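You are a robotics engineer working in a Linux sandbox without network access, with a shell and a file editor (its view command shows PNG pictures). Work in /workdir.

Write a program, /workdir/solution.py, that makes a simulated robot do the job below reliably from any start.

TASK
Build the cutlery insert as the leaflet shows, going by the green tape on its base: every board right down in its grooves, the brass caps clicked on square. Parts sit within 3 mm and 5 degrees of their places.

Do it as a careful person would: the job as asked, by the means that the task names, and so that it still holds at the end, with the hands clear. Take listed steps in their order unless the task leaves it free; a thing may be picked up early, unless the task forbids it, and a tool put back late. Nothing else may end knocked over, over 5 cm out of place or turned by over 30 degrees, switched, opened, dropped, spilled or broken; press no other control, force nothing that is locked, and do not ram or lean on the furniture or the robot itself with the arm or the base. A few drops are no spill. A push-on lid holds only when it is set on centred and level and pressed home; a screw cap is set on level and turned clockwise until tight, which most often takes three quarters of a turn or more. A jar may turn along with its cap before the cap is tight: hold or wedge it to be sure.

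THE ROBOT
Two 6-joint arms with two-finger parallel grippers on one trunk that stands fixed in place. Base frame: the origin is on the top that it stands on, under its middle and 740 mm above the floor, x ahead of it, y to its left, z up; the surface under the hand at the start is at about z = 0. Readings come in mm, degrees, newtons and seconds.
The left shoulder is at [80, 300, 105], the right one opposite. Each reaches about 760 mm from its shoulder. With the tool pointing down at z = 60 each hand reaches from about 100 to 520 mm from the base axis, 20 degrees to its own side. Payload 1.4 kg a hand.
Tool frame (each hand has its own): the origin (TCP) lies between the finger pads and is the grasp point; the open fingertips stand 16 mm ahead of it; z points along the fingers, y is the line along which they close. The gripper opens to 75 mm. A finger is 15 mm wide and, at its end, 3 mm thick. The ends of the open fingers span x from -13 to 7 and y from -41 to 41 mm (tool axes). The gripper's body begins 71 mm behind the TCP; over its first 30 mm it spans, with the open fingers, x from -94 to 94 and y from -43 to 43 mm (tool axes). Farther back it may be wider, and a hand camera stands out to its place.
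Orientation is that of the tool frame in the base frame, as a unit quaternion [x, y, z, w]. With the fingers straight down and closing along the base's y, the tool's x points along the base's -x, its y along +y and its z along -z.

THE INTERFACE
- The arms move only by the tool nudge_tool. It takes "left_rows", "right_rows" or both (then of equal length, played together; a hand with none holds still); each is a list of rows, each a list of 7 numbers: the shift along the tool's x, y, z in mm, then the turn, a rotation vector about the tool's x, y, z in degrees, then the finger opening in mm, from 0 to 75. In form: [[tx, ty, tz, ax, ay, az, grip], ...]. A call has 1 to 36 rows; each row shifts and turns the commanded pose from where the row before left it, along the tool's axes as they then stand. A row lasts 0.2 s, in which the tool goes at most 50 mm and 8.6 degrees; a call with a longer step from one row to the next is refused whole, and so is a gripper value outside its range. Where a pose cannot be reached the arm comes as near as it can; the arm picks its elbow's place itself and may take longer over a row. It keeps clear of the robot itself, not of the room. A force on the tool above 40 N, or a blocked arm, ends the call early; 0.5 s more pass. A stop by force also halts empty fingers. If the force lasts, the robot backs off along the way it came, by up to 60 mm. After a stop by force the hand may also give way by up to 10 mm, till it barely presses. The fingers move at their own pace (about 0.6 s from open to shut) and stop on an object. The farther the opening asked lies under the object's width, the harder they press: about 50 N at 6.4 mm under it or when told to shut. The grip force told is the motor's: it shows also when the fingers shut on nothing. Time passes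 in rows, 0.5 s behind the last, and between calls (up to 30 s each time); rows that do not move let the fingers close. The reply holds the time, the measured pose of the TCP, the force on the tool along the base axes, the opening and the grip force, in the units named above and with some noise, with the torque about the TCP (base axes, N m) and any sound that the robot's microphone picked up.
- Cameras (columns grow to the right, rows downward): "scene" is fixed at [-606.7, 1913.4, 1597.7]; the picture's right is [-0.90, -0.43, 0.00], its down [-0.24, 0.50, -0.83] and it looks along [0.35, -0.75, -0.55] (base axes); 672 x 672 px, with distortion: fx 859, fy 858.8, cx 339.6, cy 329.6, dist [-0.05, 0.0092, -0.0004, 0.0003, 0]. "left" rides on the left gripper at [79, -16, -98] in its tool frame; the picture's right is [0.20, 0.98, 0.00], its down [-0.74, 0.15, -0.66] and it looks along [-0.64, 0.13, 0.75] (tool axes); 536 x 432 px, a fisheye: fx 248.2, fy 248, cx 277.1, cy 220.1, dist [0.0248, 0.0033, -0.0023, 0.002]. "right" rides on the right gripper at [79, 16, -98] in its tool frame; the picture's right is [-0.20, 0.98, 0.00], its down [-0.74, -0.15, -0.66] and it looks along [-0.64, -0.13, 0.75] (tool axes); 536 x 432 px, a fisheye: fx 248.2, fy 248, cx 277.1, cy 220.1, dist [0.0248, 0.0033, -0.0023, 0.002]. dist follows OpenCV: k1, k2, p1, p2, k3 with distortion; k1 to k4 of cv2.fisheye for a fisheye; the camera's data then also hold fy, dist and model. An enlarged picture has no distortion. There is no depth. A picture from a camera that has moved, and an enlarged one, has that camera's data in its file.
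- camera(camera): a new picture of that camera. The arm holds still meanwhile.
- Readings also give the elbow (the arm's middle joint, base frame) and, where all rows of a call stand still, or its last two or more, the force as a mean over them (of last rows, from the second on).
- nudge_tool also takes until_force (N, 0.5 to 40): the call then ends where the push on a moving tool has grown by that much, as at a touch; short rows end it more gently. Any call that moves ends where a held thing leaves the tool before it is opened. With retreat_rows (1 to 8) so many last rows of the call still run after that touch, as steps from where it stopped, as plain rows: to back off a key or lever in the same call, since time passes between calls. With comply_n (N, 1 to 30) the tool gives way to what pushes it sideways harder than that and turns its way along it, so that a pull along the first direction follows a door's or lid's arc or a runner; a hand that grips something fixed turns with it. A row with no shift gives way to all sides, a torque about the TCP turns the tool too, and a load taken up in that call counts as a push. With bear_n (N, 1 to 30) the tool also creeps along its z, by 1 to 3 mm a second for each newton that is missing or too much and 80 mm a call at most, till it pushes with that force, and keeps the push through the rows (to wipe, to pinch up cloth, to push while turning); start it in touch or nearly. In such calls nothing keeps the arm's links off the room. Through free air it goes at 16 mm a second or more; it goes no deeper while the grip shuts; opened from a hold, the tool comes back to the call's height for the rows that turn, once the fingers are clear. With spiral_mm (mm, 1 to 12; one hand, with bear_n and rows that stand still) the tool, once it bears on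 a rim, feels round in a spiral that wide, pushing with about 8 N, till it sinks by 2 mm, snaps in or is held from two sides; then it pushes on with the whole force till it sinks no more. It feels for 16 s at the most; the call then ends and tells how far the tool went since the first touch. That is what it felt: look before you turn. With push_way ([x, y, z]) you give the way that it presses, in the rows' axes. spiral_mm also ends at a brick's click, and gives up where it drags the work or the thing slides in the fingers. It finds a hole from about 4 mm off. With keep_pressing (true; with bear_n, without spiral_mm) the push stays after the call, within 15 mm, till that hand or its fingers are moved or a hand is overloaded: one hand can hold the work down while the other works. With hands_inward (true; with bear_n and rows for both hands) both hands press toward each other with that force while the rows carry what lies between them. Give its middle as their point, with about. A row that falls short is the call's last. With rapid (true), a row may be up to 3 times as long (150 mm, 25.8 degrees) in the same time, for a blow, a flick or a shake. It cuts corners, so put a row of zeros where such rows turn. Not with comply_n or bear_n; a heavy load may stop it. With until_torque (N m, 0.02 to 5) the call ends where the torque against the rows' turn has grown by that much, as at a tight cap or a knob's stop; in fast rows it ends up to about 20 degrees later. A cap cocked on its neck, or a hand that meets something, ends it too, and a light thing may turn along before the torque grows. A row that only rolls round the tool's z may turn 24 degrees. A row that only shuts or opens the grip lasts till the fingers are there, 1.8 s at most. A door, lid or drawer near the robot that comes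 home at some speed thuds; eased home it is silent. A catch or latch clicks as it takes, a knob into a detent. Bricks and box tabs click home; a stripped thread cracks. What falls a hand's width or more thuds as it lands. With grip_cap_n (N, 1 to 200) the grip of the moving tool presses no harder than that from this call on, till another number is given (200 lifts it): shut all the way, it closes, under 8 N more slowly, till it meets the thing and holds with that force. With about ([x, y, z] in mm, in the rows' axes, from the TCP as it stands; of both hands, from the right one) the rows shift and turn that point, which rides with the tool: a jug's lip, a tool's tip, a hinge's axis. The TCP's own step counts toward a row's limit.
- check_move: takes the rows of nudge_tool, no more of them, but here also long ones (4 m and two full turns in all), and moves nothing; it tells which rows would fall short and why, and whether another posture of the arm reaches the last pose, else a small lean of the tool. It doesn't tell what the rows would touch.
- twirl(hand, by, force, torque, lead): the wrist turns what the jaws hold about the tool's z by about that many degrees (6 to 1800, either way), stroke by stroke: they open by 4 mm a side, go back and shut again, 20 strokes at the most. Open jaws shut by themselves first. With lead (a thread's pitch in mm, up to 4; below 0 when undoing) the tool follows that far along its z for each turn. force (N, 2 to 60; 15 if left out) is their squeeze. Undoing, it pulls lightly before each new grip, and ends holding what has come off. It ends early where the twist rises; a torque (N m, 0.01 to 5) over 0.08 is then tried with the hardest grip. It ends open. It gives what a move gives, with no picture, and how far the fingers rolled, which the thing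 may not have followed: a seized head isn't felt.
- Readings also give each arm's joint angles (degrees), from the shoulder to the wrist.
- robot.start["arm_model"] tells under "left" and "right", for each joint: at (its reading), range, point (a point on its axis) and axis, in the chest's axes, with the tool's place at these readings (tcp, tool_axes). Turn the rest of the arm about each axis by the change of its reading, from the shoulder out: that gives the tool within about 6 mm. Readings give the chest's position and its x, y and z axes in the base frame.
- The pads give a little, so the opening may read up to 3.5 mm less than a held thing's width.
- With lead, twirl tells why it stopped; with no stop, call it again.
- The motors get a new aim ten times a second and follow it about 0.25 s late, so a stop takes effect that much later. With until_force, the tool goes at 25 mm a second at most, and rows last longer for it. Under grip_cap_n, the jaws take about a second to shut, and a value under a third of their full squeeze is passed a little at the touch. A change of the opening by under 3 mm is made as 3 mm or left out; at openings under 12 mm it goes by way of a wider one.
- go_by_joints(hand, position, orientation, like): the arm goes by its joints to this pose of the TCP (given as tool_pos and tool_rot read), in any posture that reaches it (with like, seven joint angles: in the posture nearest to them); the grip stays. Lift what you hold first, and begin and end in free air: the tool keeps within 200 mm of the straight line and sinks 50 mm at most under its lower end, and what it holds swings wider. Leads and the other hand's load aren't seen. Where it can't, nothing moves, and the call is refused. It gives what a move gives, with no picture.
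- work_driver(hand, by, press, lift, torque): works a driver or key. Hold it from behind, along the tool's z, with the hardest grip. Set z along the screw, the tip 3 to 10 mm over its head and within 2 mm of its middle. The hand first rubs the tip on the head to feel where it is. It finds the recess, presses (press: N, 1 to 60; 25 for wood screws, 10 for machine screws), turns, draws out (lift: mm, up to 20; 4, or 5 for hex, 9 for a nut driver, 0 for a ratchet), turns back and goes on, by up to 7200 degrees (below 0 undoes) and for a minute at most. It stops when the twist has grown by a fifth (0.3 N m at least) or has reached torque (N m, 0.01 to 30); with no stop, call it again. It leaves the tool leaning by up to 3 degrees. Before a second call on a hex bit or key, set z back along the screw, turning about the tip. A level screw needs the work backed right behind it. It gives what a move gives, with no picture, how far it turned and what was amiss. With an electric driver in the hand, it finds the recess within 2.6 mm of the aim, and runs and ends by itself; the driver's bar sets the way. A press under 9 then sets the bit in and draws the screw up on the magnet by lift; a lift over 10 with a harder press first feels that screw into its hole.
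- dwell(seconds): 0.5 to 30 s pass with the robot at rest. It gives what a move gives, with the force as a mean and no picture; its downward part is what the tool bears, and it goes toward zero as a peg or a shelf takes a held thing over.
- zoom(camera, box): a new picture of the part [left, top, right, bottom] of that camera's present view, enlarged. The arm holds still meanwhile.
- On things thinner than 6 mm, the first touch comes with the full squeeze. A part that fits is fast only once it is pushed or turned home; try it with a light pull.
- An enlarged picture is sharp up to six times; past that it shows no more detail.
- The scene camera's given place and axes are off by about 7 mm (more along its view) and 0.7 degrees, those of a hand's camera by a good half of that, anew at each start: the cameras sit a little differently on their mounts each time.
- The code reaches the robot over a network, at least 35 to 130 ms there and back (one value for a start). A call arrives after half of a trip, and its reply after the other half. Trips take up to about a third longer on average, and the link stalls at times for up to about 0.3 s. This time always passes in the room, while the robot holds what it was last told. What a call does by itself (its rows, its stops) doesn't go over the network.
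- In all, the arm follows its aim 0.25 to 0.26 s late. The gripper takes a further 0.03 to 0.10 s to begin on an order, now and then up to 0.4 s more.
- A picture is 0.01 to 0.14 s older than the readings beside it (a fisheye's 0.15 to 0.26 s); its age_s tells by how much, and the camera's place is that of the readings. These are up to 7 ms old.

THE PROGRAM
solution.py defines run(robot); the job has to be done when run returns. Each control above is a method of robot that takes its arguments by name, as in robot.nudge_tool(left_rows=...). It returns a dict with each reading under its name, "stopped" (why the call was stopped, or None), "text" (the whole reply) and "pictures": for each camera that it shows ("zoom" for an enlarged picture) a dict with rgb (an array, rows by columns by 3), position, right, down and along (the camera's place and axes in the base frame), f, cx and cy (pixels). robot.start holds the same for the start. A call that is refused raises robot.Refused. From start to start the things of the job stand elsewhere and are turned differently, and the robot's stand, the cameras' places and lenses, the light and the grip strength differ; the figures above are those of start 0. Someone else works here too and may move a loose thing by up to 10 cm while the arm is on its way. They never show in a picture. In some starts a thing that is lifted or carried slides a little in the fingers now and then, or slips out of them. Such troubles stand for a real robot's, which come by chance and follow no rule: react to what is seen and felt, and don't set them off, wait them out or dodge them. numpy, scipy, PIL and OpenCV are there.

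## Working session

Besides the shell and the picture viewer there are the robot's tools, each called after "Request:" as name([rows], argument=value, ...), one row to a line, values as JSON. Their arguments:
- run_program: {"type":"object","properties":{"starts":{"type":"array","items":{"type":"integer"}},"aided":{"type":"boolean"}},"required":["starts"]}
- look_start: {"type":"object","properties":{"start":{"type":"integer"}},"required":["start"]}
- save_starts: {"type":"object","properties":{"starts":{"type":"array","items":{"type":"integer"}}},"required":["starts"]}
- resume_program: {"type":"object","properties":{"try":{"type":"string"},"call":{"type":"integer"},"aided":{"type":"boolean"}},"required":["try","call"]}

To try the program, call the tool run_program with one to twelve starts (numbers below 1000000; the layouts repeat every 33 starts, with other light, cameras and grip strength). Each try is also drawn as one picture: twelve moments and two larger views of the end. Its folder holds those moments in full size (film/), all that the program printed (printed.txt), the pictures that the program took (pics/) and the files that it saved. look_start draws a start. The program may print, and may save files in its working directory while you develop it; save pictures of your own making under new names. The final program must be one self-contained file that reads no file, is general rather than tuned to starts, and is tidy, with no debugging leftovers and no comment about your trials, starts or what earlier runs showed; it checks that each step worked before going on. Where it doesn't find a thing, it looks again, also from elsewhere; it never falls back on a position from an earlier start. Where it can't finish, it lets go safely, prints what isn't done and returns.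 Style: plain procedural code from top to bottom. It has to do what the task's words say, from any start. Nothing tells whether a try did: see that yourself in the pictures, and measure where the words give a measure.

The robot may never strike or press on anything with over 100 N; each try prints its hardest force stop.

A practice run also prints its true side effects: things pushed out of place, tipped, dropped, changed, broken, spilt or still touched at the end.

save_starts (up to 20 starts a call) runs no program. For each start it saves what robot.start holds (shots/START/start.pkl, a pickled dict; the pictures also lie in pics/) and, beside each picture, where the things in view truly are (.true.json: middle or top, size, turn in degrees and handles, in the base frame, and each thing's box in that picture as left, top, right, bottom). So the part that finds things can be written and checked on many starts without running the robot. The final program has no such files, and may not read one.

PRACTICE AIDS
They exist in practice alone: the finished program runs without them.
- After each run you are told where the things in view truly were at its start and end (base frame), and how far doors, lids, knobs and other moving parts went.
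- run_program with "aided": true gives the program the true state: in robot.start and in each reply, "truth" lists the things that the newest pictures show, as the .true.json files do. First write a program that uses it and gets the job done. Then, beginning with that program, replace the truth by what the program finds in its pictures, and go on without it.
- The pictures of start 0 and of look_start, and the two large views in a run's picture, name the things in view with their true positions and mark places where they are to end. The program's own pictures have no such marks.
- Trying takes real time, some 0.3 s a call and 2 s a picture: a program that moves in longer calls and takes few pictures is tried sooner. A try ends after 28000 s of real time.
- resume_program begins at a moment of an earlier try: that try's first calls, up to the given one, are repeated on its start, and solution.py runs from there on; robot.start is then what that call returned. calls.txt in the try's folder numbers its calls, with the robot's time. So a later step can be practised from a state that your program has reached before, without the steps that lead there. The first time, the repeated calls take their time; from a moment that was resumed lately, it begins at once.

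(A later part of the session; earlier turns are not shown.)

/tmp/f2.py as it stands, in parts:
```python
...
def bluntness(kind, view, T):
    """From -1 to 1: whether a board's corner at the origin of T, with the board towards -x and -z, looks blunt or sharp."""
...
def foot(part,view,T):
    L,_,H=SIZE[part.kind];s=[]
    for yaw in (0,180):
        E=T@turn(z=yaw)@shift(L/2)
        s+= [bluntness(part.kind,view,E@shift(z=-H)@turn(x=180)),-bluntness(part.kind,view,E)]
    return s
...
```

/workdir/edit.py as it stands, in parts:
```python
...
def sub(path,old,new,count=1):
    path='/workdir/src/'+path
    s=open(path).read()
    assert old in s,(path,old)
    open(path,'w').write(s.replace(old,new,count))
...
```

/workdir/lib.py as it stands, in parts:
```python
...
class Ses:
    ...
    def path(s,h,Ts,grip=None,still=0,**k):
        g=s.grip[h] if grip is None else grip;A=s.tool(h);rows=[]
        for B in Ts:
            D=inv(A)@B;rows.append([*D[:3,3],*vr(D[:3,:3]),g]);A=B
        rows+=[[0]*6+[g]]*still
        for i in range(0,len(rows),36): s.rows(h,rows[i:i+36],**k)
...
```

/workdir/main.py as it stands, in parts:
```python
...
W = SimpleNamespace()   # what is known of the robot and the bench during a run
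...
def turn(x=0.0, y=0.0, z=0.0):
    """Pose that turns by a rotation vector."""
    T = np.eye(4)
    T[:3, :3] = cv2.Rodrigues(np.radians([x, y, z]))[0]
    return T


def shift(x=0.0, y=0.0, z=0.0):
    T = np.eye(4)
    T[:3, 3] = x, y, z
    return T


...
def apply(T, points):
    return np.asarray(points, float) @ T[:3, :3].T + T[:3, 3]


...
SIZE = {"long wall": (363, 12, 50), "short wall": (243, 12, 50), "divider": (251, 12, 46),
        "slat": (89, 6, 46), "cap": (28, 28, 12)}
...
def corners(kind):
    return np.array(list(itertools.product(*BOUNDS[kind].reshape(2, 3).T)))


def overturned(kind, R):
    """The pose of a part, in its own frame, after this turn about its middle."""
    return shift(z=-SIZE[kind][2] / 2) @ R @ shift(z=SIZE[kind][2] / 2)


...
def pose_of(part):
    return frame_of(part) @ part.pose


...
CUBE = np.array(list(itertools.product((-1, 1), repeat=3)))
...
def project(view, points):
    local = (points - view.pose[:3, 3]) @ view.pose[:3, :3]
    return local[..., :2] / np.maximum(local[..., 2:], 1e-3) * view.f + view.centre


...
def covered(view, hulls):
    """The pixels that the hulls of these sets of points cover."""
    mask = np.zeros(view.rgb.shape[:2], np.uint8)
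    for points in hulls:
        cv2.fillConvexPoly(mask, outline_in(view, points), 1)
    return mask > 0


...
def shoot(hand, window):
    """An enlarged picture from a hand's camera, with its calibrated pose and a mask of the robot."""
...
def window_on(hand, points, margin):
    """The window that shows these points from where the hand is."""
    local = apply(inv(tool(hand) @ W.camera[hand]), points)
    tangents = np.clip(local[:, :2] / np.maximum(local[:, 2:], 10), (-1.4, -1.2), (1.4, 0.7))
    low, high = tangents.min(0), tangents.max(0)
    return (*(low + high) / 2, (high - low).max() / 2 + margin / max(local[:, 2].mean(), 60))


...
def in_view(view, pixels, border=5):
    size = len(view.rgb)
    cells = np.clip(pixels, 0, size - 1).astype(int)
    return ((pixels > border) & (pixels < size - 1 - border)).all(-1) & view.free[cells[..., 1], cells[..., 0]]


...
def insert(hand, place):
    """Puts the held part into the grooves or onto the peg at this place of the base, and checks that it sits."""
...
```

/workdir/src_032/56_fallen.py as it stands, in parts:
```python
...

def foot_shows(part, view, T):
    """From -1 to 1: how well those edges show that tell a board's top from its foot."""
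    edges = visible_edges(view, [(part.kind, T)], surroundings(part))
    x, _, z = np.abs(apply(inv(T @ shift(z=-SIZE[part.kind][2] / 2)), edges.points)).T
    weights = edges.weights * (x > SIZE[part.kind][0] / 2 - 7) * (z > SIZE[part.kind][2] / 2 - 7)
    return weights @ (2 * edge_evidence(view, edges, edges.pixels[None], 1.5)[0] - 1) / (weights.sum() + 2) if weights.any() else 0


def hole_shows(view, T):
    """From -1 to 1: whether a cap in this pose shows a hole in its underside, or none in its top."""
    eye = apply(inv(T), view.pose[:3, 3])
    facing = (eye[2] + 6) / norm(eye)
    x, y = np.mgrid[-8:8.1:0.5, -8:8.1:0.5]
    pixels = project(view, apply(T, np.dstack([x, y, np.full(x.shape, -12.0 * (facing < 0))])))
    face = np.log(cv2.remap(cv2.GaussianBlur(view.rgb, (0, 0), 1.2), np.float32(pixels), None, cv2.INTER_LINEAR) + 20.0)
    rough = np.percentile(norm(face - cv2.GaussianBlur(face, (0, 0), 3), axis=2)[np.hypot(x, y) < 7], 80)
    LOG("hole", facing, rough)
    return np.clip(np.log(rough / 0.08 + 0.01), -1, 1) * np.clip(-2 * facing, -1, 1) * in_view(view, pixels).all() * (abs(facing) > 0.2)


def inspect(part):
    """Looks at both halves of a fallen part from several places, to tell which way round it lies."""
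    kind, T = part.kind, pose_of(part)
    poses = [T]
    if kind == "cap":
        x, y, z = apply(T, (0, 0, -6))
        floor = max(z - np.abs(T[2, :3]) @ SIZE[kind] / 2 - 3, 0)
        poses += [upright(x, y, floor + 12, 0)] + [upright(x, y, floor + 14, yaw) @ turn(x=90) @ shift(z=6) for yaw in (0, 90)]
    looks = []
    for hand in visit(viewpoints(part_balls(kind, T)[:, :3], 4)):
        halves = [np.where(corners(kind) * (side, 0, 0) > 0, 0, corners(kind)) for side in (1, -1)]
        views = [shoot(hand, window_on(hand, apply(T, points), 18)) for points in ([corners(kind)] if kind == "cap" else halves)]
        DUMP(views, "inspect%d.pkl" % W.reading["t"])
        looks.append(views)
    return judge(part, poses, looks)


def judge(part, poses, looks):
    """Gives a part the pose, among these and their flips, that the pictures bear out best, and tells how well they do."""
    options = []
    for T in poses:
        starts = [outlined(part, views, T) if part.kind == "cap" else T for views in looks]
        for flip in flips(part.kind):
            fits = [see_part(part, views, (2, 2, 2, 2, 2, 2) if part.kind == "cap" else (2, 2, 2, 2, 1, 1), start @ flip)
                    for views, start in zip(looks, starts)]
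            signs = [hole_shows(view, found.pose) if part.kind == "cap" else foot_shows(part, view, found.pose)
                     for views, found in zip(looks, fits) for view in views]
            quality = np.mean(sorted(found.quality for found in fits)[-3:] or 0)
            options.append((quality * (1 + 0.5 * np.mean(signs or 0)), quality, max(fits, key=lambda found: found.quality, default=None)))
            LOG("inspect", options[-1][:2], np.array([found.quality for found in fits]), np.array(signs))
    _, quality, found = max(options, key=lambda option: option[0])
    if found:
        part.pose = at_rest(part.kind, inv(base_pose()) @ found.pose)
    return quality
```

```bash
cd /workdir; cat src/70_plan.py src/80_mend.py src/90_run.py
```

```text
# ---------------------------------------------------------------- choosing hands, grips and resting places

def slat_slot(row, column):
    return upright(row * ROW, (1.5 - column) * COLUMN, FLOOR + 46, 90)


# The leaflet's steps, in the base's frame. Slat columns are counted from the tape, and row -1 is the tape's row.
STEPS = [("long wall", [upright(side * POST_X, 0, POST_TOP, side * 90) for side in (1, -1)]),
         ("short wall", [upright(0, side * POST_Y, POST_TOP, 90 + side * 90) for side in (1, -1)]),
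         ("divider", [upright(0, k * COLUMN, FLOOR + 46, 0) for k in (0, 1, -1)]),
         ("slat", [slat_slot(1, 0), slat_slot(1, 1), slat_slot(1, 2), slat_slot(-1, 2)]),
         ("slat", [slat_slot(row, 3) for row in (1, 0, -1)]),
         ("cap", [upright(x, y, POST_TOP + 12, 0) for x in (POST_X, -POST_X) for y in (POST_Y, -POST_Y)])]
SPARE_SLOTS = [slat_slot(0, 0), slat_slot(-1, 0), slat_slot(0, 1), slat_slot(-1, 1), slat_slot(0, 2)]
GRIP_PLACES = {"long wall": {-28: 0, 22: 4}, "short wall": {14: 0, -30: 3, 36: 3}, "divider": {14: 0, -30: 3, 36: 3, -88: 25},
               "slat": {0: 0, -20: 6}, "cap": {0: 0}}      # how far beyond a part's middle to grip it, and the cost of that
EXTRA_MOVE = 100


def grip_choices(kind):
    """Costs and poses (the tool in the part's frame) of the grips on a part."""
    yaws, pitches = ((0, 90, 180, 270), range(0, 49, 3)) if kind == "cap" else ((0, 180), range(-10, 35, 4))
    return [(cost + abs(pitch - 6) / 3 + (pitch < 0) * 3 + max(pitch - 25, 0),
             upright(0, 0, pitch / 13 - 8 if kind == "cap" else -22, yaw) @ shift(along) @ turn(y=180 - pitch) @ shift(z=-16))
            for yaw in yaws for pitch in pitches for along, cost in GRIP_PLACES[kind].items()]


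def side_grip_choices(kind):
    """Grips from any side but the top, which leave room for the other hand's fingers at the top."""
    sides = [turn(x=angle) for angle in (90, -90, 180)] + [turn(y=angle) for angle in (90, -90) if kind == "cap"]
    places = {"cap": {0: 0}, "slat": {26: 0}}.get(kind, {14: 0, 50: 4, -8: 4})
    grips = []
    for side, yaw, along, pitch in itertools.product(sides, range(0, 360, 90 if kind == "cap" else 180), places, range(-10, 35, 4)):
        thickness = np.abs(side[:3, 2]) @ SIZE[kind]
        depth = min(thickness - 2 - abs(pitch) / 9, 7.5 if kind == "cap" else 22)
        grips.append((places[along] + abs(pitch) / 2, shift(z=-SIZE[kind][2] / 2) @ side @ turn(z=yaw)
                      @ shift(along, 0, thickness / 2 - depth) @ turn(y=180 - pitch) @ shift(z=-16)))
    return grips


GRIPS = {kind: grip_choices(kind) for kind in SIZE}
SIDE_GRIPS = {kind: side_grip_choices(kind) for kind in SIZE}
LEANS = (0, 8, -8, 16, -16, 24, -24, 32, -32, 40, -40)


def leaning(kind, grip, lean):
    """The grip leant sideways about the fingertips, which a board will follow as the fingers shut; on a cap, turned askew."""
    tips, axis = apply(grip, (0, 0, 8)), np.array((0, 0, 1) if kind == "cap" else (grip[1, 1], -grip[0, 1], 0))
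    return shift(*tips) @ turn(*lean * axis) @ shift(*-tips) @ grip


def lean_cost(kind, lean):
    """A cap that is taken askew has to be put down and taken again."""
    return 0.8 * EXTRA_MOVE if kind == "cap" and lean else 2 * abs(lean)


def strain(hand, width, T, rise, solids):
    """The cost of having the tool at T and lifting it from there; infinite where that cannot be done."""
    angle = leeway(hand, T)
    if angle < 0.5 or (angle := min(angle, leeway(hand, shift(z=rise) @ T))) < 0.5:
        return np.inf
    balls = placed(OPEN_GRIPPER[width], T)
    rooms = np.sort(gaps(balls, solids))[:2]
    return np.inf if rooms[0] < 1.5 else 20 / (angle + 0.5) + (20, 120) @ (1 / rooms) + max(0, 30 - gap(balls, W.body))


def grip_costs(kind, T, solids, rise, leans=(0,)):
    """For each hand and grip: the least cost at a part in pose T, and the lean that goes with it."""
    costs = np.array([[[strain(hand, SIZE[kind][1], T @ leaning(kind, grip, lean), rise, solids[hand]) + lean_cost(kind, lean)
                        for lean in leans]
                       for _, grip in GRIPS[kind]] for hand in SIDE])
    return costs.min(2), np.take(leans, costs.argmin(2))


def slot_costs(kind, slot, solids, rise):
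    """For each hand and grip: the cost of putting a part into this slot, with room for the push that it may need."""
    costs = grip_costs(kind, base_pose() @ slot, solids, rise)[0]
    for h, g in np.argwhere(np.isfinite(costs)):
        hand, (own, grip) = list(SIDE)[h], GRIPS[kind][g]
        q = pressing_joints(hand, base_pose() @ slot @ grip, 26 if kind == "cap" else 8)
        aim, key = shift(-4) @ command(hand, q), (hand, *np.round(slot @ grip, 2).ravel())
        if key not in W.jammed:
            W.jammed[key] = gap(placed(OPEN_GRIPPER[SIZE[kind][1]], aim), W.body) < 35 and meets_body(hand, aim)
        costs[h, g] += own + 2 * max(0, -joint_room(q)) + 1.5 * EXTRA_MOVE * W.jammed[key]
    return costs


def resting_places(part):
    """Poses, in the base's frame, where a part may be left for the other hand or another grip."""
    kind = part.kind
    if kind == "slat":
        taken = [other.pose[:3, 3] for other in W.parts if other is not part]
        return [T @ turn(z=yaw) for T in SPARE_SLOTS for yaw in ALIKE[kind]
                if norm(np.subtract(taken, T[:3, 3]), axis=1).min() > 20]
    solids = obstacles("left", but=[part], arms=False)
    places = []
    spots = [(x, y, FLOOR) for x in (-70, 0, 70) for y in (-130, -40, 0, 40, 130) if kind != "cap"]
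    spots += [(*apply(inv(base_pose()), (x, y, 0))[:2], 0) for x in range(130, 520, 40) for y in range(-480, 481, 60)]
    for (x, y, floor), yaw in itertools.product(spots, range(0, 360, 30)):
        T = upright(x, y, floor + SIZE[kind][2], yaw)
        outline = part_balls(kind, T)[1::2]
        if floor:
            flat = (np.abs(outline[:, :2]) < (POST_X + 6, POST_Y + 6)).all()
        else:
            flat = under(apply(base_pose(), outline[:, :3]), W.bare).all()
        if flat and gap(placed(outline, shift(z=24 - T[2, 3]) @ base_pose()), solids) > 14:
            places.append(T)
    return places


def choose_move(kind, slots, allowed):
    """The next move towards filling one of the allowed slots: part, hand, grip, lean and where to put it."""
    parts = [part for part in W.parts if part.kind == kind and not part.slot]
    if len(parts) < len(slots):
        raise Trouble("a %s is missing" % kind)
    own = np.array([cost for cost, _ in GRIPS[kind]])
    rise = SIZE[kind][2] + 12
    sources = []
    for part in parts:
        solids = {hand: obstacles(hand, but=[part], arms=False) for hand in SIDE}
        sources.append(grip_costs(kind, pose_of(part), solids, rise - 10))
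        if sources[-1][0].min() > 25:
            sources[-1] = grip_costs(kind, pose_of(part), solids, 20, LEANS)
    solids = {hand: obstacles(hand, but=[part for part in parts if part.parked], arms=False) for hand in SIDE}
    targets = [[slot @ turn(z=yaw) for yaw in ALIKE[kind]] for slot in slots]
    ends = np.array([[slot_costs(kind, T, solids, rise) for T in alike] for alike in targets])
    direct = np.array([[(source + end).min() for end in ends] for source, _ in sources])
    tries = np.array([part.tries for part in parts])[:, None]
    table = np.minimum(direct, EXTRA_MOVE + np.array([min(source.min(), 1e3) for source, _ in sources])[:, None]) + 30 * tries
    pairs = [(table[i, j] - 200 * parts[i].parked, i, j) for i, j in zip(*linear_sum_assignment(table)) if j < allowed]
    _, i, j = min(pairs)
    part, (source, leans) = parts[i], sources[i]
    source = source + W.chance.uniform(0, 6 * part.tries, source.shape)
    places, costs = targets[j], ends[j]
    if direct[i, j] > EXTRA_MOVE:
        rests = resting_places(part)
        solids = {hand: obstacles(hand, but=[part], arms=False) for hand in SIDE}
        at_rest = np.array([grip_costs(kind, base_pose() @ T, solids, rise)[0] for T in rests]).reshape(-1, *source.shape)
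        onward = ends[j].min(0)
        for _ in range(2):
            via = at_rest + own + EXTRA_MOVE + (at_rest + onward).min(axis=(1, 2), keepdims=True)
            onward = np.minimum(onward, via.min(0, initial=np.inf))
        places, costs = places + rests, np.concatenate([costs, via])
    k, h, g = np.unravel_index(np.argmin(source + costs), costs.shape)
    if not np.isfinite(source[h, g] + costs[k, h, g]):
        raise Trouble("neither hand can bring a %s to its place" % kind)
    LOG("plan", kind, pose_of(part)[:3, 3], list(SIDE)[h], "grip", untwist(GRIPS[kind][g][1] @ shift(z=16))[:3], np.degrees(np.arcsin(GRIPS[kind][g][1][2, 0])), "lean", leans[h, g], "to", places[k][:3, 3], heading(places[k]), "cost", source[h, g], costs[k, h, g])
    return SimpleNamespace(part=part, hand=list(SIDE)[h], grip=GRIPS[kind][g][1], lean=leans[h, g], place=places[k],
                           slot=j if k < len(targets[j]) else None)


# ---------------------------------------------------------------- making good a fall

def choose_lift(part):
    """The hand, grip and lean with which to lift a toppled part, or None."""
    kind, T = part.kind, pose_of(part)
    ground = W.bare | footprint("base", base_pose(), 0)
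    options = []
    for hand in SIDE:
        solids = obstacles(hand, but=[part], arms=False)
        for grips, leans, extra in ((GRIPS, LEANS, 0), (SIDE_GRIPS, (0,), EXTRA_MOVE)):
            for (cost, grip), lean in itertools.product(grips[kind], leans):
                width, reach = width_of(kind, grip), leaning(kind, grip, lean)
                cost += extra + lean_cost(kind, lean) + strain(hand, width, T @ reach, 30, solids)
                if np.isfinite(cost):
                    cost += sum(strain(hand, width, T @ shift(*by * way_out(grip)) @ reach, 0, solids) for by in HOVERS) / 4
                    low = placed(OPEN_GRIPPER[width], T @ reach)
                    cost += 3 * np.sum(~under(low[low[:, 2] < 16], ground)) + 40 * (1 + (T @ reach)[2, 2])
                    options.append((cost + W.chance.uniform(0, 8) * part.tries, hand, grip, lean))
    cost, *choice = min(options, key=lambda option: option[0], default=[np.inf])
    LOG("lift", cost, *([choice[0], untwist(T @ choice[1]), way_out(choice[1]), choice[2]] if choice else []))
    return choice if np.isfinite(cost) else None


def choose_meeting(giver):
    """The pose at which to offer the held part, and the grip with which the other hand takes it."""
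    part, taker = W.held[giver], other_hand(giver)
    kind, hold = part.kind, inv(part.pose)
    widths = {giver: width_of(kind, hold), taker: SIZE[kind][1]}
    fingers = stacked(gripper_solids(hold, widths[giver]) + gripper_solids(hold, widths[giver] + PLAY))
    rooms = [gap(placed(OPEN_GRIPPER[widths[taker]], grip), fingers) for _, grip in GRIPS[kind]]
    grips = sorted(((cost + 40 / room, grip) for (cost, grip), room in zip(GRIPS[kind], rooms) if room > 2), key=lambda each: each[0])

    def ease(hand, T, grip):
        return min(leeway(hand, T @ shift(*by * way_out(grip)) @ grip) for by in (0, 70))

    options = []
    for turned in Rotation.random(5000, W.chance).as_rotvec(degrees=True):
        T = shift(*W.chance.uniform((250, -90, 170), (430, 90, 290))) @ turn(*turned)
        if leeway(giver, T @ hold) > 6 and ease(giver, T, hold) > 6:
            for cost, grip in grips[:6]:
                spare = min(ease(giver, T, hold), ease(taker, T, grip))
                if spare > 6:
                    options.append((cost + 100 / spare + 8 * ((T @ hold)[2, 2] + (T @ grip)[2, 2]), T, grip))
    solids = obstacles(giver, arms=False)
    for cost, T, grip in sorted(options, key=lambda option: option[0]):
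        tools = {giver: T @ hold, taker: T @ grip}
        arms = {hand: joints_for(hand, tools[hand]) for hand in SIDE}
        balls = {hand: np.vstack([placed(OPEN_GRIPPER[widths[hand]], tools[hand]), arm_balls(hand, arms[hand])[2:]]) for hand in SIDE}
        balls = {hand: np.vstack([balls[hand], part_balls(kind, T)]) for hand in SIDE}
        if min(min(gap(balls[hand], solids) - 20, gap(balls[hand], stacked(arm_solids(other_hand(hand), arms[other_hand(hand)]))))
               for hand in SIDE) > 15:
            LOG("meeting", cost, len(options), untwist(T), untwist(grip @ shift(z=16)), arms[giver], arms[taker])
            return T, grip
    raise Trouble("the hands cannot pass a %s between them" % kind)


def hand_over(giver):
    """Passes a part that is held by its side to the other hand, which takes it by its top."""
    part, taker = W.held[giver], other_hand(giver)
    hold = inv(part.pose)
    T, grip = choose_meeting(giver)
    use(giver)
    travel(giver, T @ hold, exact=True)
    see_held(giver, [shoot(giver, part_window(giver, part))])
    take_hold(taker, part, grip)
    move(giver, [], width_of(part.kind, hold) + PLAY)
    move(giver, straight(giver, tool(giver) @ inv(hold) @ shift(*70 * way_out(hold)) @ hold, 8))
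    use(taker)
    see_held(taker, [shoot(taker, part_window(taker, part))])


def put_down(hand):
    """Leaves the held part upright at a resting place; a cap with the hand as it took it, so that it turns back."""
    part = W.held[hand]
    if part.sideways:
        hand_over(hand)
        hand = other_hand(hand)
    hold = inv(part.as_taken if part.kind == "cap" else part.pose)
    solids, here = obstacles(hand, arms=False), apply(inv(base_pose()), tool(hand)[:3, 3])
    options = [(strain(hand, SIZE[part.kind][1], base_pose() @ T @ shift(z=5) @ hold, 55, solids) + norm(T[:3, 3] - here) / 100, T)
               for T in resting_places(part)]
    cost, place = min(options, key=lambda option: option[0], default=(np.inf, None))
    if not np.isfinite(cost):
        raise Trouble("there is nowhere to put a %s" % part.kind)
    LOG("put down", cost, place[:3, 3], heading(place))
    leave_at(hand, place @ hold @ part.pose)
    part.pose = place


# ---------------------------------------------------------------- the job

PATIENCE = 30    # mishaps that are made good before the job is given up


def open_slots(kind, first):
    """The empty slots of this kind, from the given step on."""
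    filled = [part.slot for part in W.parts]
    return [(step, k) for step in range(first, len(STEPS)) for k in range(len(STEPS[step][1]))
            if STEPS[step][0] == kind and (step, k) not in filled]


def advance(step):
    """Moves one part towards a slot of this step, or stands one up that has toppled."""
    kind = STEPS[step][0]
    search([kind])
    for part in W.parts:
        if pose_of(part)[2, 2] < 0.97 and (lift := choose_lift(part)):
            pick(lift[0], part, *lift[1:])
            return put_down(lift[0])
    slots = open_slots(kind, step)
    plan = choose_move(kind, [STEPS[s][1][k] for s, k in slots], sum(s == step for s, _ in slots))
    pick(plan.hand, plan.part, plan.grip, plan.lean)
    if askew(plan.hand, kind):
        return put_down(plan.hand)
    if plan.slot is None:
        return leave_at(plan.hand, plan.place)
    insert(plan.hand, plan.place)
    plan.part.slot = slots[plan.slot]


def retreat(hand, T):
    """Goes straight to T, or by the joints where one of them is at its end."""
    try:
        move(hand, straight(hand, T, 8))
    except Trouble as trouble:
        if "out of reach" not in str(trouble):
            raise
        anchor(hand, T)


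def back_off():
    """Brings both hands into free air, and notes what they no longer hold."""
    for hand in sorted(SIDE, key=lambda hand: W.held[hand] is not None):
        part = W.held[hand]
        if part and not grips_width(hand, part.kind, inv(part.pose)):
            lose(part, None)
        if not W.held[hand] and W.opening[hand] < 20:
            move(hand, [], min(W.reading[hand + "_opening"] + PLAY, 75))
        if not W.held[hand] and gap(placed(gripper_balls(W.opening[hand]), tool(hand)), obstacles(hand)) < 20:
            retreat(hand, tool(hand) @ shift(z=-35))
        if tool(hand)[2, 3] < 125:
            retreat(hand, shift(z=130 - tool(hand)[2, 3]) @ tool(hand))
        anchor(hand, tool(hand))


def persevere(action, *arguments):
    """Does an action. After a mishap it frees both hands and tries again."""
    for count in itertools.count():
        try:
            if count:
                back_off()
                for hand in SIDE:
                    if part := W.held[hand]:
                        part.refusals += 1
                        (put_down if part.refusals < 4 else set_free)(hand)
            return action(*arguments)
        except (Trouble, W.robot.Refused) as trouble:
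            print(trouble)
            LOG("TROUBLE", trouble)
            W.mishaps += 1
            if W.mishaps > PATIENCE:
                raise


def build():
    for step, (kind, _) in enumerate(STEPS):
        while any(s == step for s, _ in open_slots(kind, step)):
            CHECKPOINT()
            persevere(advance, step)


def set_free(hand):
    """Lowers what the hand holds until it rests on whatever is below, and lets it go."""
    if W.held[hand]:
        down = [*-7 * tool(hand)[2, :3], 0, 0, 0, W.opening[hand]]
        W.reading = W.robot.nudge_tool(**{hand + "_rows": [down] * 36}, until_force=8)
        W.aim[hand] = read_pose(hand)
        lose(W.held[hand], None)
        move(hand, [], min(W.reading[hand + "_opening"] + PLAY, 75))
        retreat(hand, shift(z=70) @ tool(hand))


def withdraw():
    """Empties both hands and takes them to their rests."""
    for action, *arguments in [(back_off,), *itertools.product((set_free, use), SIDE)]:
        try:
            action(*arguments)
        except (Trouble, W.robot.Refused) as trouble:
            print(trouble)


def run(robot):
    setup(robot)
    try:
        persevere(explore)
        persevere(search, SIZE)
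        build()
    except (Trouble, robot.Refused):
        print("giving up")
    withdraw()
    left = ["%d x %s" % (len(open_slots(kind, 0)), kind) for kind in SIZE if open_slots(kind, 0)]
    print("not fitted: " + ", ".join(left) if left else "the insert is built")
```

```bash
cd /workdir; python /tmp/f2.py; python -c "
import cv2
m=cv2.imread('/tmp/m.png');print(m.shape)"
```

```text
033_start0 437 long wall -2.68 [-0.17 -0.48 -1.91 -0.13] n 14 neg 8 pos 4
033_start0 574 long wall 8.04 [2.   1.96 2.19 1.89] n 13 neg 0 pos 13
033_start0 799 long wall 2.44 [0.13 1.53 0.69 0.09] n 8 neg 2 pos 5
033_start0 1006 long wall -5.41 [ 1.59 -0.18 -2.32 -4.51] n 16 neg 12 pos 4
033_start0 1405 short wall 7.04 [ 2.52  2.65 -0.05  1.91] n 11 neg 1 pos 10
033_start0 1622 short wall -15.63 [-3.4  -3.73 -3.18 -5.33] n 15 neg 15 pos 0
033_start0 1927 short wall 9.47 [2.55 2.2  1.38 3.34] n 13 neg 1 pos 12
033_start0 2144 divider 14.33 [4.06 4.58 3.23 2.45] n 16 neg 2 pos 14
033_start0 2395 divider 18.82 [4.24 3.15 5.79 5.64] n 15 neg 0 pos 14
033_start14 398 long wall 5.69 [-0.07  1.14  2.89  1.72] n 10 neg 3 pos 6
033_start14 679 long wall 5.44 [0.9  2.02 1.33 1.18] n 13 neg 0 pos 10
033_start14 814 short wall 17.86 [4.63 4.06 3.52 5.65] n 16 neg 0 pos 16
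033_start14 1076 short wall 12.72 [3.76 2.09 2.43 4.44] n 14 neg 1 pos 10
033_start14 1299 divider 21.70 [3.72 6.11 6.86 5.01] n 16 neg 2 pos 13
033_start14 1418 divider 19.07 [5.2  5.09 3.3  5.49] n 15 neg 0 pos 13
033_start14 1558 divider 10.95 [3.12 2.2  2.64 2.99] n 16 neg 2 pos 14
033_start14 1754 slat 10.77 [2.99 1.49 3.64 2.65] n 12 neg 0 pos 12
033_start14 2085 slat 24.83 [3.78 9.68 5.36 6.01] n 18 neg 2 pos 16
033_start14 2164 slat 17.16 [5.21 2.59 6.26 3.1 ] n 16 neg 1 pos 15
(800, 1280, 3)
```

View /tmp/m.png

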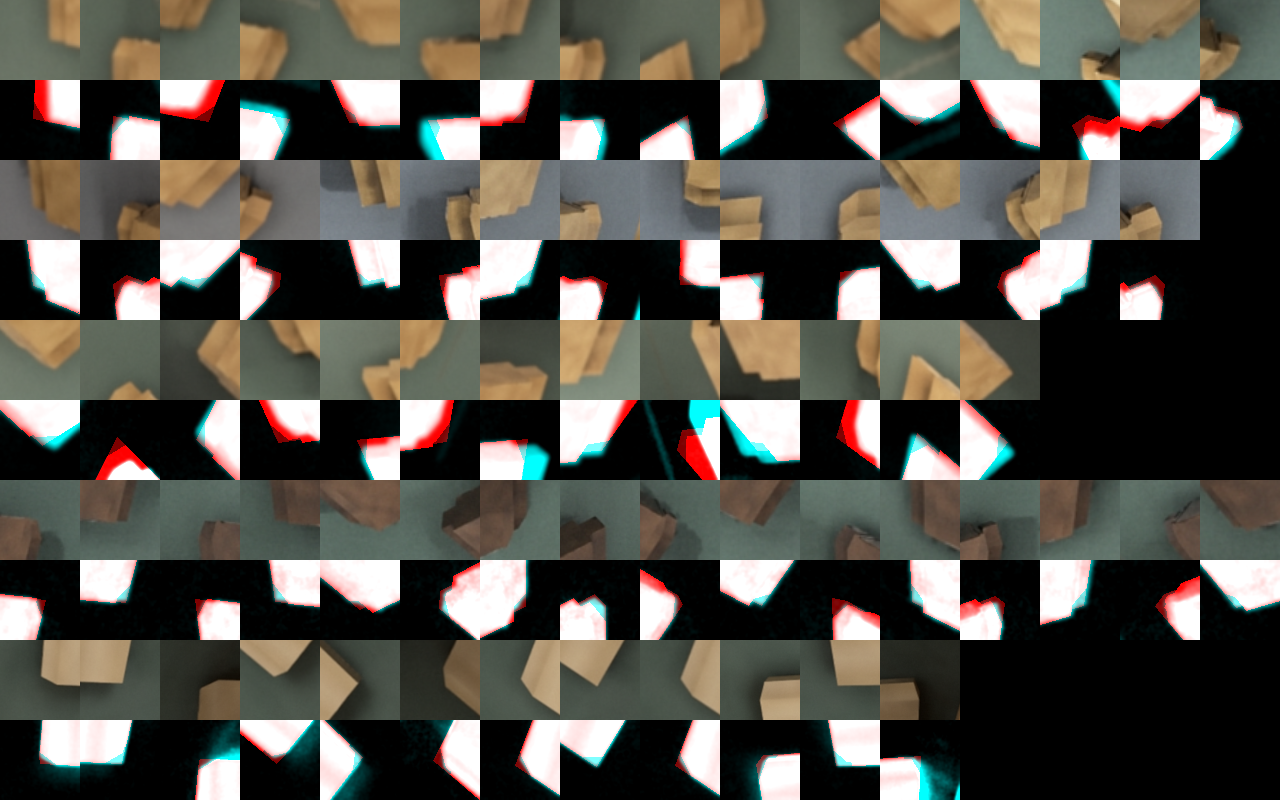

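```bash
cd /workdir; cat > /tmp/f3.py <<'E'
import sys,pickle,cv2,numpy as np
sys.path.insert(0,'/workdir');sys.path.insert(0,'/tmp')
import main as M, dev
from main import *
import f2
run,t,part,looks,fits,d=pickle.load(open('/tmp/footcases.pkl','rb'))[0]
vars(W).update(d)
ims=[]
for views,(T,q) in zip(looks,fits):
    print(np.round(T[:3],2).tolist(),q)
    for v in views:
        print(np.round(f2.foot(part,v,T),2))
        im=v.rgb[...,::-1].copy()
        for p,c in ((( 181.5,0,0),(0,0,255)),((-181.5,0,0),(0,0,255)),((181.5,0,-50),(255,0,0)),((-181.5,0,-50),(255,0,0))):
            cv2.circle(im,tuple(np.int32(np.clip(project(v,apply(T,p)),-999,2000)).tolist()),22,c,1)
        ims.append(im)
cv2.imwrite('/tmp/m.png',np.vstack([np.hstack(ims[:4]),np.hstack(ims[4:])]))
E
python /tmp/f3.py; cat src/58_look.py
```

```text
[[-1.0, -0.07, -0.02, 378.17], [0.07, -0.84, -0.53, 39.86], [0.02, -0.53, 0.85, 49.47]] 0.7424236981931049
[ 0.    0.   -0.33 -0.32]
[0.48 0.   0.   0.  ]
[[-1.0, -0.06, -0.03, 380.23], [0.07, -0.85, -0.52, 38.46], [0.01, -0.52, 0.85, 46.17]] 0.46202202880007304
[ 0.    0.   -0.    0.16]
[-0.08 -0.56  0.    0.  ]
[[-1.0, -0.08, -0.02, 384.18], [0.08, -0.85, -0.53, 36.67], [0.03, -0.53, 0.85, 48.33]] 0.6825144544809184
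[ 0.    0.   -0.52  0.01]
[-1.17 -0.23  0.    0.  ]
[[-1.0, -0.05, -0.01, 378.53], [0.05, -0.84, -0.54, 39.37], [0.02, -0.54, 0.84, 51.58]] 0.6064077469272922
[0.   0.   0.   0.49]
[ 0.15 -0.77  0.    0.  ]


# ---------------------------------------------------------------- looking around

SWEEP = [np.array([swing, 0, 75, 84, 90, roll]) for roll, swings in ((90, range(-90, 80, 32)), (-90, range(54, -110, -32)))
         for swing in swings]
VIEWPOINTS = [np.array([swing, *posture, tilt, roll]) for swing in range(-120, 100, 12) for roll in (-90, -45, 0, 45, 90)
              for posture in ((-25, 105, 84), (0, 75, 84), (0, 95, 84), (15, 75, 84), (25, 55, 80), (30, 60, 62))
              for tilt in (75, 90, 105)]


def visit(places):
    """Takes the hands to these joint angles in turn, and names the hand at each one that could be reached."""
    for hand, q in places:
        use(hand)
        try:
            path = route(hand, tool_at(hand, q))
        except Trouble:
            continue
        move(hand, [command(hand, q) for q in path], 75)
        yield hand


def viewpoints(points, count, hands=SIDE):
    """Several free places, which differ well, for a look at these points."""
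    balls = gripper_balls(75)
    options = []
    for hand in hands:
        solids = obstacles(hand, arms=False)
        for q in VIEWPOINTS:
            T = tool_at(hand, q)
            seen = sight(T @ W.camera[hand], points)
            if seen.mean() > 0.02 and gap(placed(balls, T), solids) > 40 and gap(arm_balls(hand, q)[2:], solids) > 10:
                options.append((hand, q, seen))
    wanted, fresh, chosen = np.ones(len(points)), W.chance.uniform(0.8, 1, len(options)), []
    for _ in range(count if options else 0):
        hand, q, seen = options[np.argmax(fresh * [wanted @ seen for _, _, seen in options])]
        wanted *= 1 - 0.5 * seen
        fresh *= [min(1, norm((q - other) / (40, 25, 25, 25, 40, 120))) if h == hand else 1 for h, other, _ in options]
        chosen.append((hand, q))
    return sorted(chosen, key=lambda each: (each[0], each[1][0]))


def survey(places):
    return [shoot(hand, WIDE) for hand in visit(places)]


def patch(middle, radius):
    """Points on the bench around a place."""
    points = GRID[::15, ::15][W.bench[::15, ::15] & (norm(GRID[::15, ::15] - middle[:2], axis=2) < radius)]
    return np.c_[points, np.full(len(points), 20)]


def refresh(views):
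    for view in views:
        view.pose = true_camera(view.hand, view.joints, view.given)
    return views


def explore():
    """Finds the base, the bench and the parts, and calibrates both hands."""
    for hand in SIDE:
        travel(hand, rest_pose(hand))
        anchor(hand, rest_pose(hand))
    views = survey(itertools.product(SIDE, SWEEP))
    if not find_base(views):
        views = survey(itertools.product(SIDE, np.add(SWEEP, (16, -12, 15, 0, 0, 0))))
        if not find_base(views):
            raise Trouble("the base is not to be seen")
    find_bench(refresh(views))
    for hand in SIDE:
        for _ in range(2):
            for view in survey(viewpoints(apply(base_pose(), FELT_PROBES[:, :3]), 3, [hand])):
                see_base(refresh([view]))
                views.append(view)
        calibrate_fingers(hand)
    use("left")
    overview(base_pose())
    find_bench(refresh(views))
    DUMP(views)
    find_parts(views)


def search(kinds):
    """Looks for missing parts: first where one was last seen, then wherever the bench is not known to be bare."""
    everywhere = patch((0, 0), 2000)
    places = [(everywhere[~under(everywhere, W.bare)], 8), (everywhere, 14), (everywhere, 20)]
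    if W.lost_at is not None:
        places = [(patch(W.lost_at, 170), 5), (patch(W.lost_at, 350), 8)] + places[1:]
    for points, count in places:
        if any(missing(kind) for kind in kinds):
            LOG("search", kinds, W.lost_at, count)
            views = survey(viewpoints(points, count))
            DUMP(views, "search%d.pkl" % W.reading["t"])
            if W.lost_at is None:
                find_parts(views)
            for kind in kinds:
                while missing(kind) and (part := find_fallen(views, kind)):
                    if inspect(part) < 0.25:
                        forget(part)
                        break
                    LOG("fallen", kind, apply(pose_of(part), (0, 0, -SIZE[kind][2] / 2)), pose_of(part)[2, :3], heading(pose_of(part)))
    W.lost_at = None
```

View /tmp/m.png

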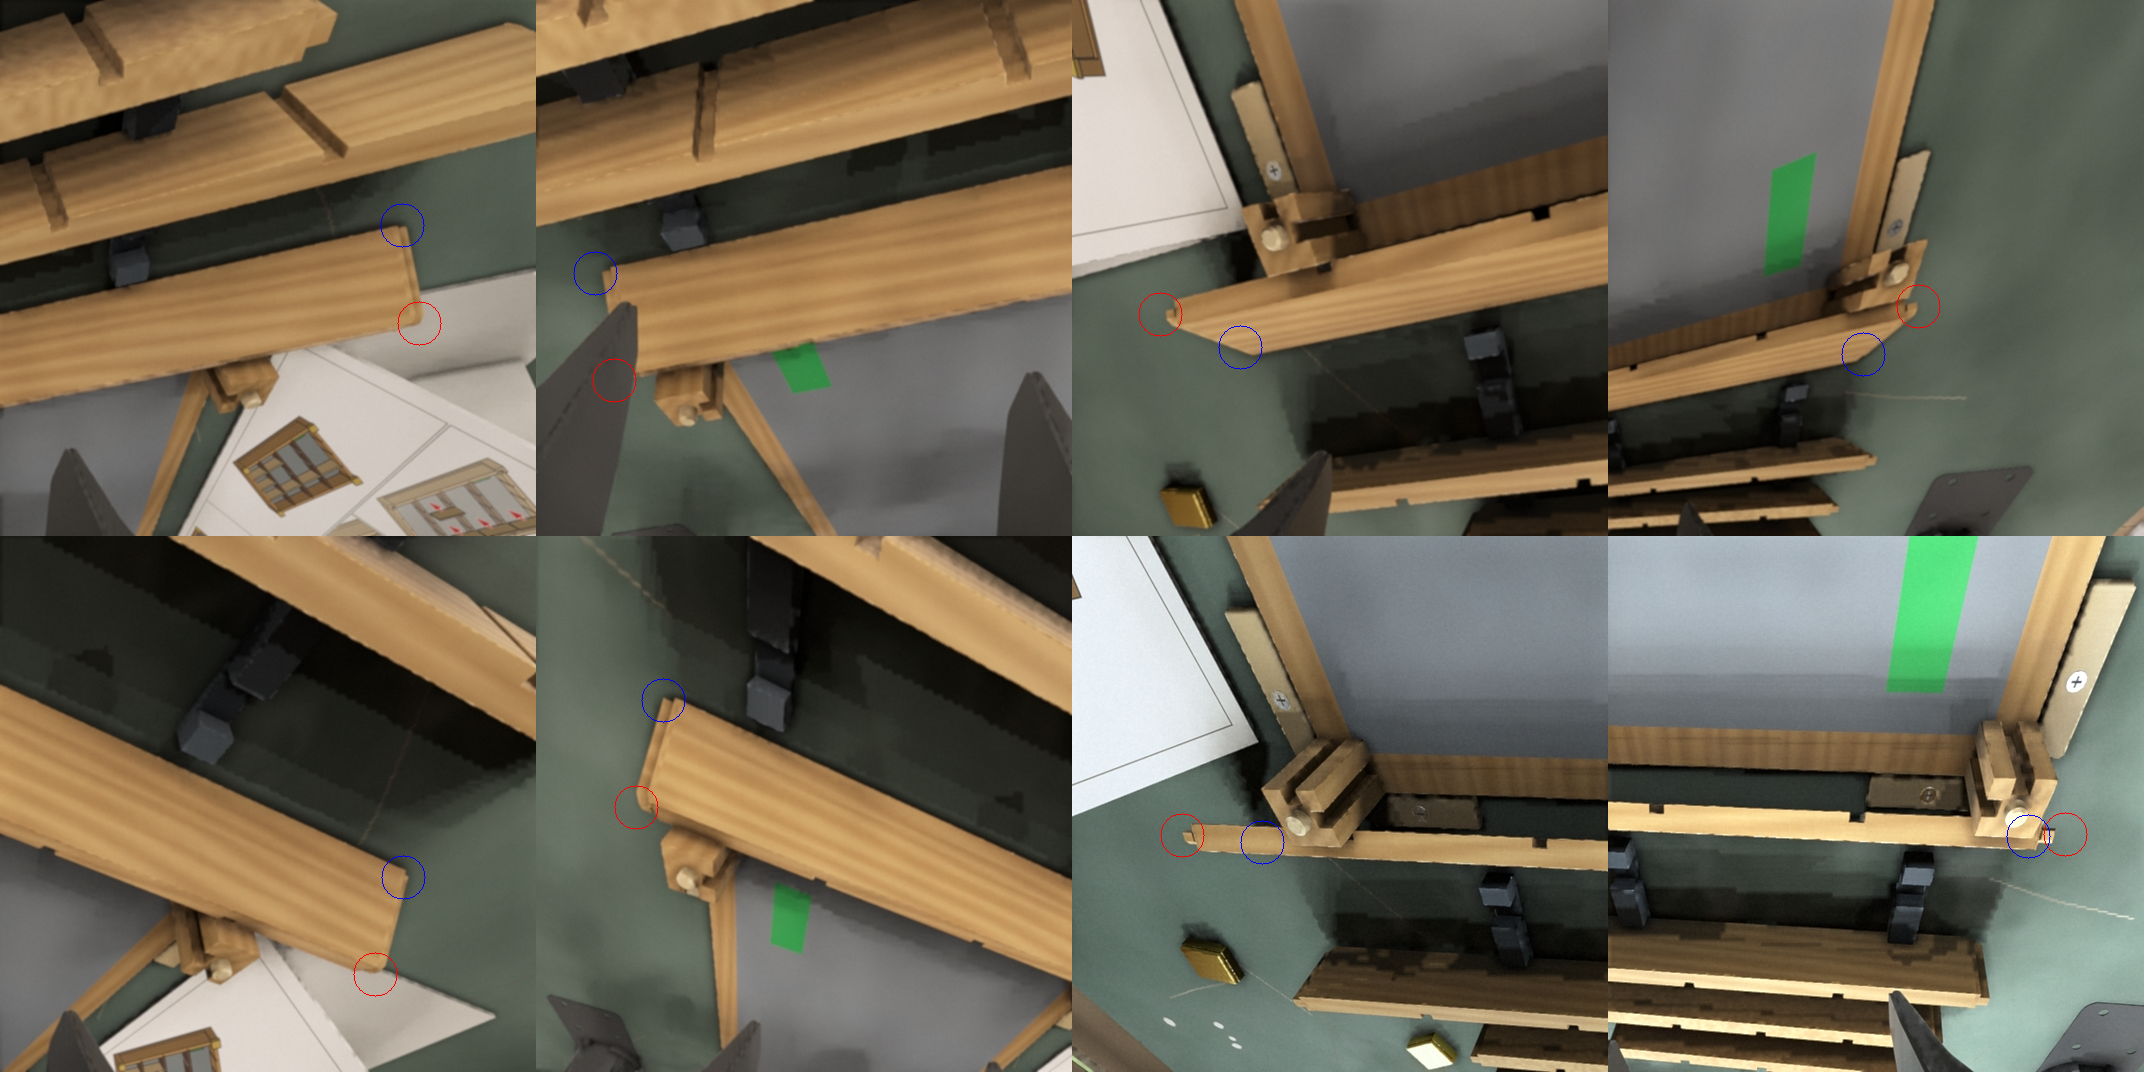

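```bash
cd /workdir; cat edit.py; cat > /tmp/e1.py <<'E'
from edit import *
s=open('src/56_fallen.py').read()
a=s.index('def foot_shows');b=s.index('def hole_shows')
new='''def bluntness(kind, view, T):
    """Above 0 if a board's corner looks tapered, below 0 if square. The board lies towards -x and -z of the corner's pose T."""
    f, middle = 4 * apply(inv(view.pose), T[:3, 3])[2], project(view, T[:3, 3])
    pixels = middle + (np.dstack(np.meshgrid(range(80), range(80))) - 40) * view.f / f
    if f < 100 or not in_view(view, pixels[8:-8, 8:-8], 1).all():
        return 0
    crop = SimpleNamespace(rgb=cv2.remap(view.rgb, np.float32(pixels), None, cv2.INTER_LINEAR), pose=view.pose, f=f,
                           centre=40 - (middle - view.centre) * f / view.f)
    board = CUBE * (10, SIZE[kind][1] / 2, 10) - (16 if "wall" in kind else 14, 0, 10)
    square = CUBE * (10, 3, 10) - (10, 0, 10)
    tapered = np.vstack([square - (0, 0, 4), square * (1, 1 / 3, 1) - (2, 0, 0)])
    masks = [covered(crop, [apply(T, board), apply(T, tongue)]) for tongue in (tapered, square)]
    red, _, blue = np.moveaxis(cv2.GaussianBlur(np.float32(crop.rgb), (0, 0), 1) + 8, 2, 0)
    warmth = np.log(red / blue)
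    inside, outside = (warmth[ndimage.binary_erosion(mask, iterations=3, border_value=1)] for mask in (masks[0], ~masks[1]))
    if min(len(inside), len(outside)) < 20 or np.median(inside) - np.median(outside) < 0.2:
        return 0
    wood = np.clip((warmth - np.median(outside)) / (np.median(inside) - np.median(outside)), 0, 1)
    shapes = [cv2.GaussianBlur(np.float32(mask), (0, 0), max(1.0, 0.8 * f / view.f))[8:-8, 8:-8] for mask in masks]
    errors = [cv2.matchTemplate(np.float32(wood), shape, cv2.TM_SQDIFF).min() for shape in shapes]
    return (errors[1] - errors[0]) / (min(errors) + 20)


def foot_shows(kind, view, T):
    """Above 0 if a board in this pose shows its tapered corners at its foot, below 0 if at its top."""
    ends = [T @ turn(z=yaw) @ shift(SIZE[kind][0] / 2) for yaw in (0, 180)]
    return sum(bluntness(kind, view, end @ overturned(kind, turn(x=180))) - bluntness(kind, view, end) for end in ends)


'''
open('src/56_fallen.py','w').write(s[:a]+new+s[b:])
sub('56_fallen.py','foot_shows(part, view, found.pose)','foot_shows(part.kind, view, found.pose)')
sub('56_fallen.py','0.5 * np.mean(signs or 0)','0.5 * np.tanh(sum(signs) / 4)')
sub('56_fallen.py','''    """Looks at both halves of a fallen part from several places, to tell which way round it lies."""
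    kind, T = part.kind, pose_of(part)
    poses = [T]
    if kind == "cap":
        x, y, z''','''    """Looks at a fallen part, a board by halves and ends, from several places to tell which way round it lies."""
    kind, T = part.kind, pose_of(part)
    poses = [T]
    pieces = [side * np.maximum(corners(kind), (start, -99, -99)) for start in (0, SIZE[kind][0] / 2 - 30)
              for side in ((1, 1, 1), (-1, 1, 1))]
    if kind == "cap":
        pieces = [corners(kind)]
        x, y, z''')
sub('56_fallen.py','''        halves = [np.where(corners(kind) * (side, 0, 0) > 0, 0, corners(kind)) for side in (1, -1)]
        views = [shoot(hand, window_on(hand, apply(T, points), 18)) for points in ([corners(kind)] if kind == "cap" else halves)]
''','''        views = [shoot(hand, window_on(hand, apply(T, points), 18)) for points in pieces]
''')
E
python /tmp/e1.py; sh build.sh; cat > /tmp/f4.py <<'E'
import sys,pickle,cv2,numpy as np,os
sys.path.insert(0,'/workdir');sys.path.insert(0,'/tmp')
import main as M, dev
from main import *
os.chdir('/tmp');dev.SAVE[0]=False
M.LOG=lambda *a,**k:None
for run,t,part,looks,fits,d in pickle.load(open('/tmp/footcases.pkl','rb')):
    vars(W).update(d)
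    part=[p for p in W.parts if p is part][0]
    T=pose_of(part)
    q=judge(part,[T],looks)
    print(run,t,part.kind,'%.2f'%q,np.round(np.diag((inv(T)@pose_of(part))[:3,:3])),flush=True)
E
time python /tmp/f4.py 2>&1 | cut -c1-150
```

```text
import re
def sub(path,old,new,count=1):
    path='/workdir/src/'+path
    s=open(path).read()
    assert old in s,(path,old)
    open(path,'w').write(s.replace(old,new,count))
def redef(path,name,new):
    path='/workdir/src/'+path
    s=open(path).read()
    i=s.index('def %s('%name)
    j=re.search(r'\n\n\n(?=\S)|\Z',s[i:]).start()+i
    new=new.strip('\n')
    if not new:
        open(path,'w').write(s[:i]+s[j:].lstrip('\n') if j<len(s) else s[:i].rstrip('\n')+'\n');return
    open(path,'w').write(s[:i]+new+(s[j:] if j<len(s) else '\n'))
033_start0 437 long wall 0.63 [-1.  1. -1.]
033_start0 574 long wall 0.57 [1. 1. 1.]
033_start0 799 long wall 0.78 [1. 1. 1.]
033_start0 1006 long wall 0.53 [-1.  1. -1.]
033_start0 1405 short wall 0.60 [1. 1. 1.]
033_start0 1622 short wall 0.69 [-1.  1. -1.]
033_start0 1927 short wall 0.42 [1. 1. 1.]
033_start0 2144 divider 0.68 [1. 1. 1.]
033_start0 2395 divider 0.57 [1. 1. 1.]
033_start14 398 long wall 0.63 [1. 1. 1.]
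033_start14 679 long wall 0.78 [1. 1. 1.]
033_start14 814 short wall 0.85 [1. 1. 1.]
033_start14 1076 short wall 0.93 [1. 1. 1.]
033_start14 1299 divider 0.66 [1. 1. 1.]
033_start14 1418 divider 0.85 [1. 1. 1.]
033_start14 1558 divider 0.82 [1. 1. 1.]
033_start14 1754 slat 0.99 [1. 1. 1.]
033_start14 2085 slat 0.99 [1. 1. 1.]
033_start14 2164 slat 0.96 [1. 1. 1.]
real	0m22.308s
user	0m22.193s
sys	0m0.304s
```

```bash
cd /workdir; python strip.py; cp final.py solution.py; cp -r src src_034; cp final.py final_034.py; wc solution.py; grep -n "LOG\|DUMP\|status\|CHECKPOINT\|TRUE" solution.py | head
```

```text
2141 lines, longest 142
unused ['MISTAKEN', 'edge_points', 'grip_choices', 'part_boxes', 'run', 'side_grip_choices']
  2140  13906 103998 solution.py
```

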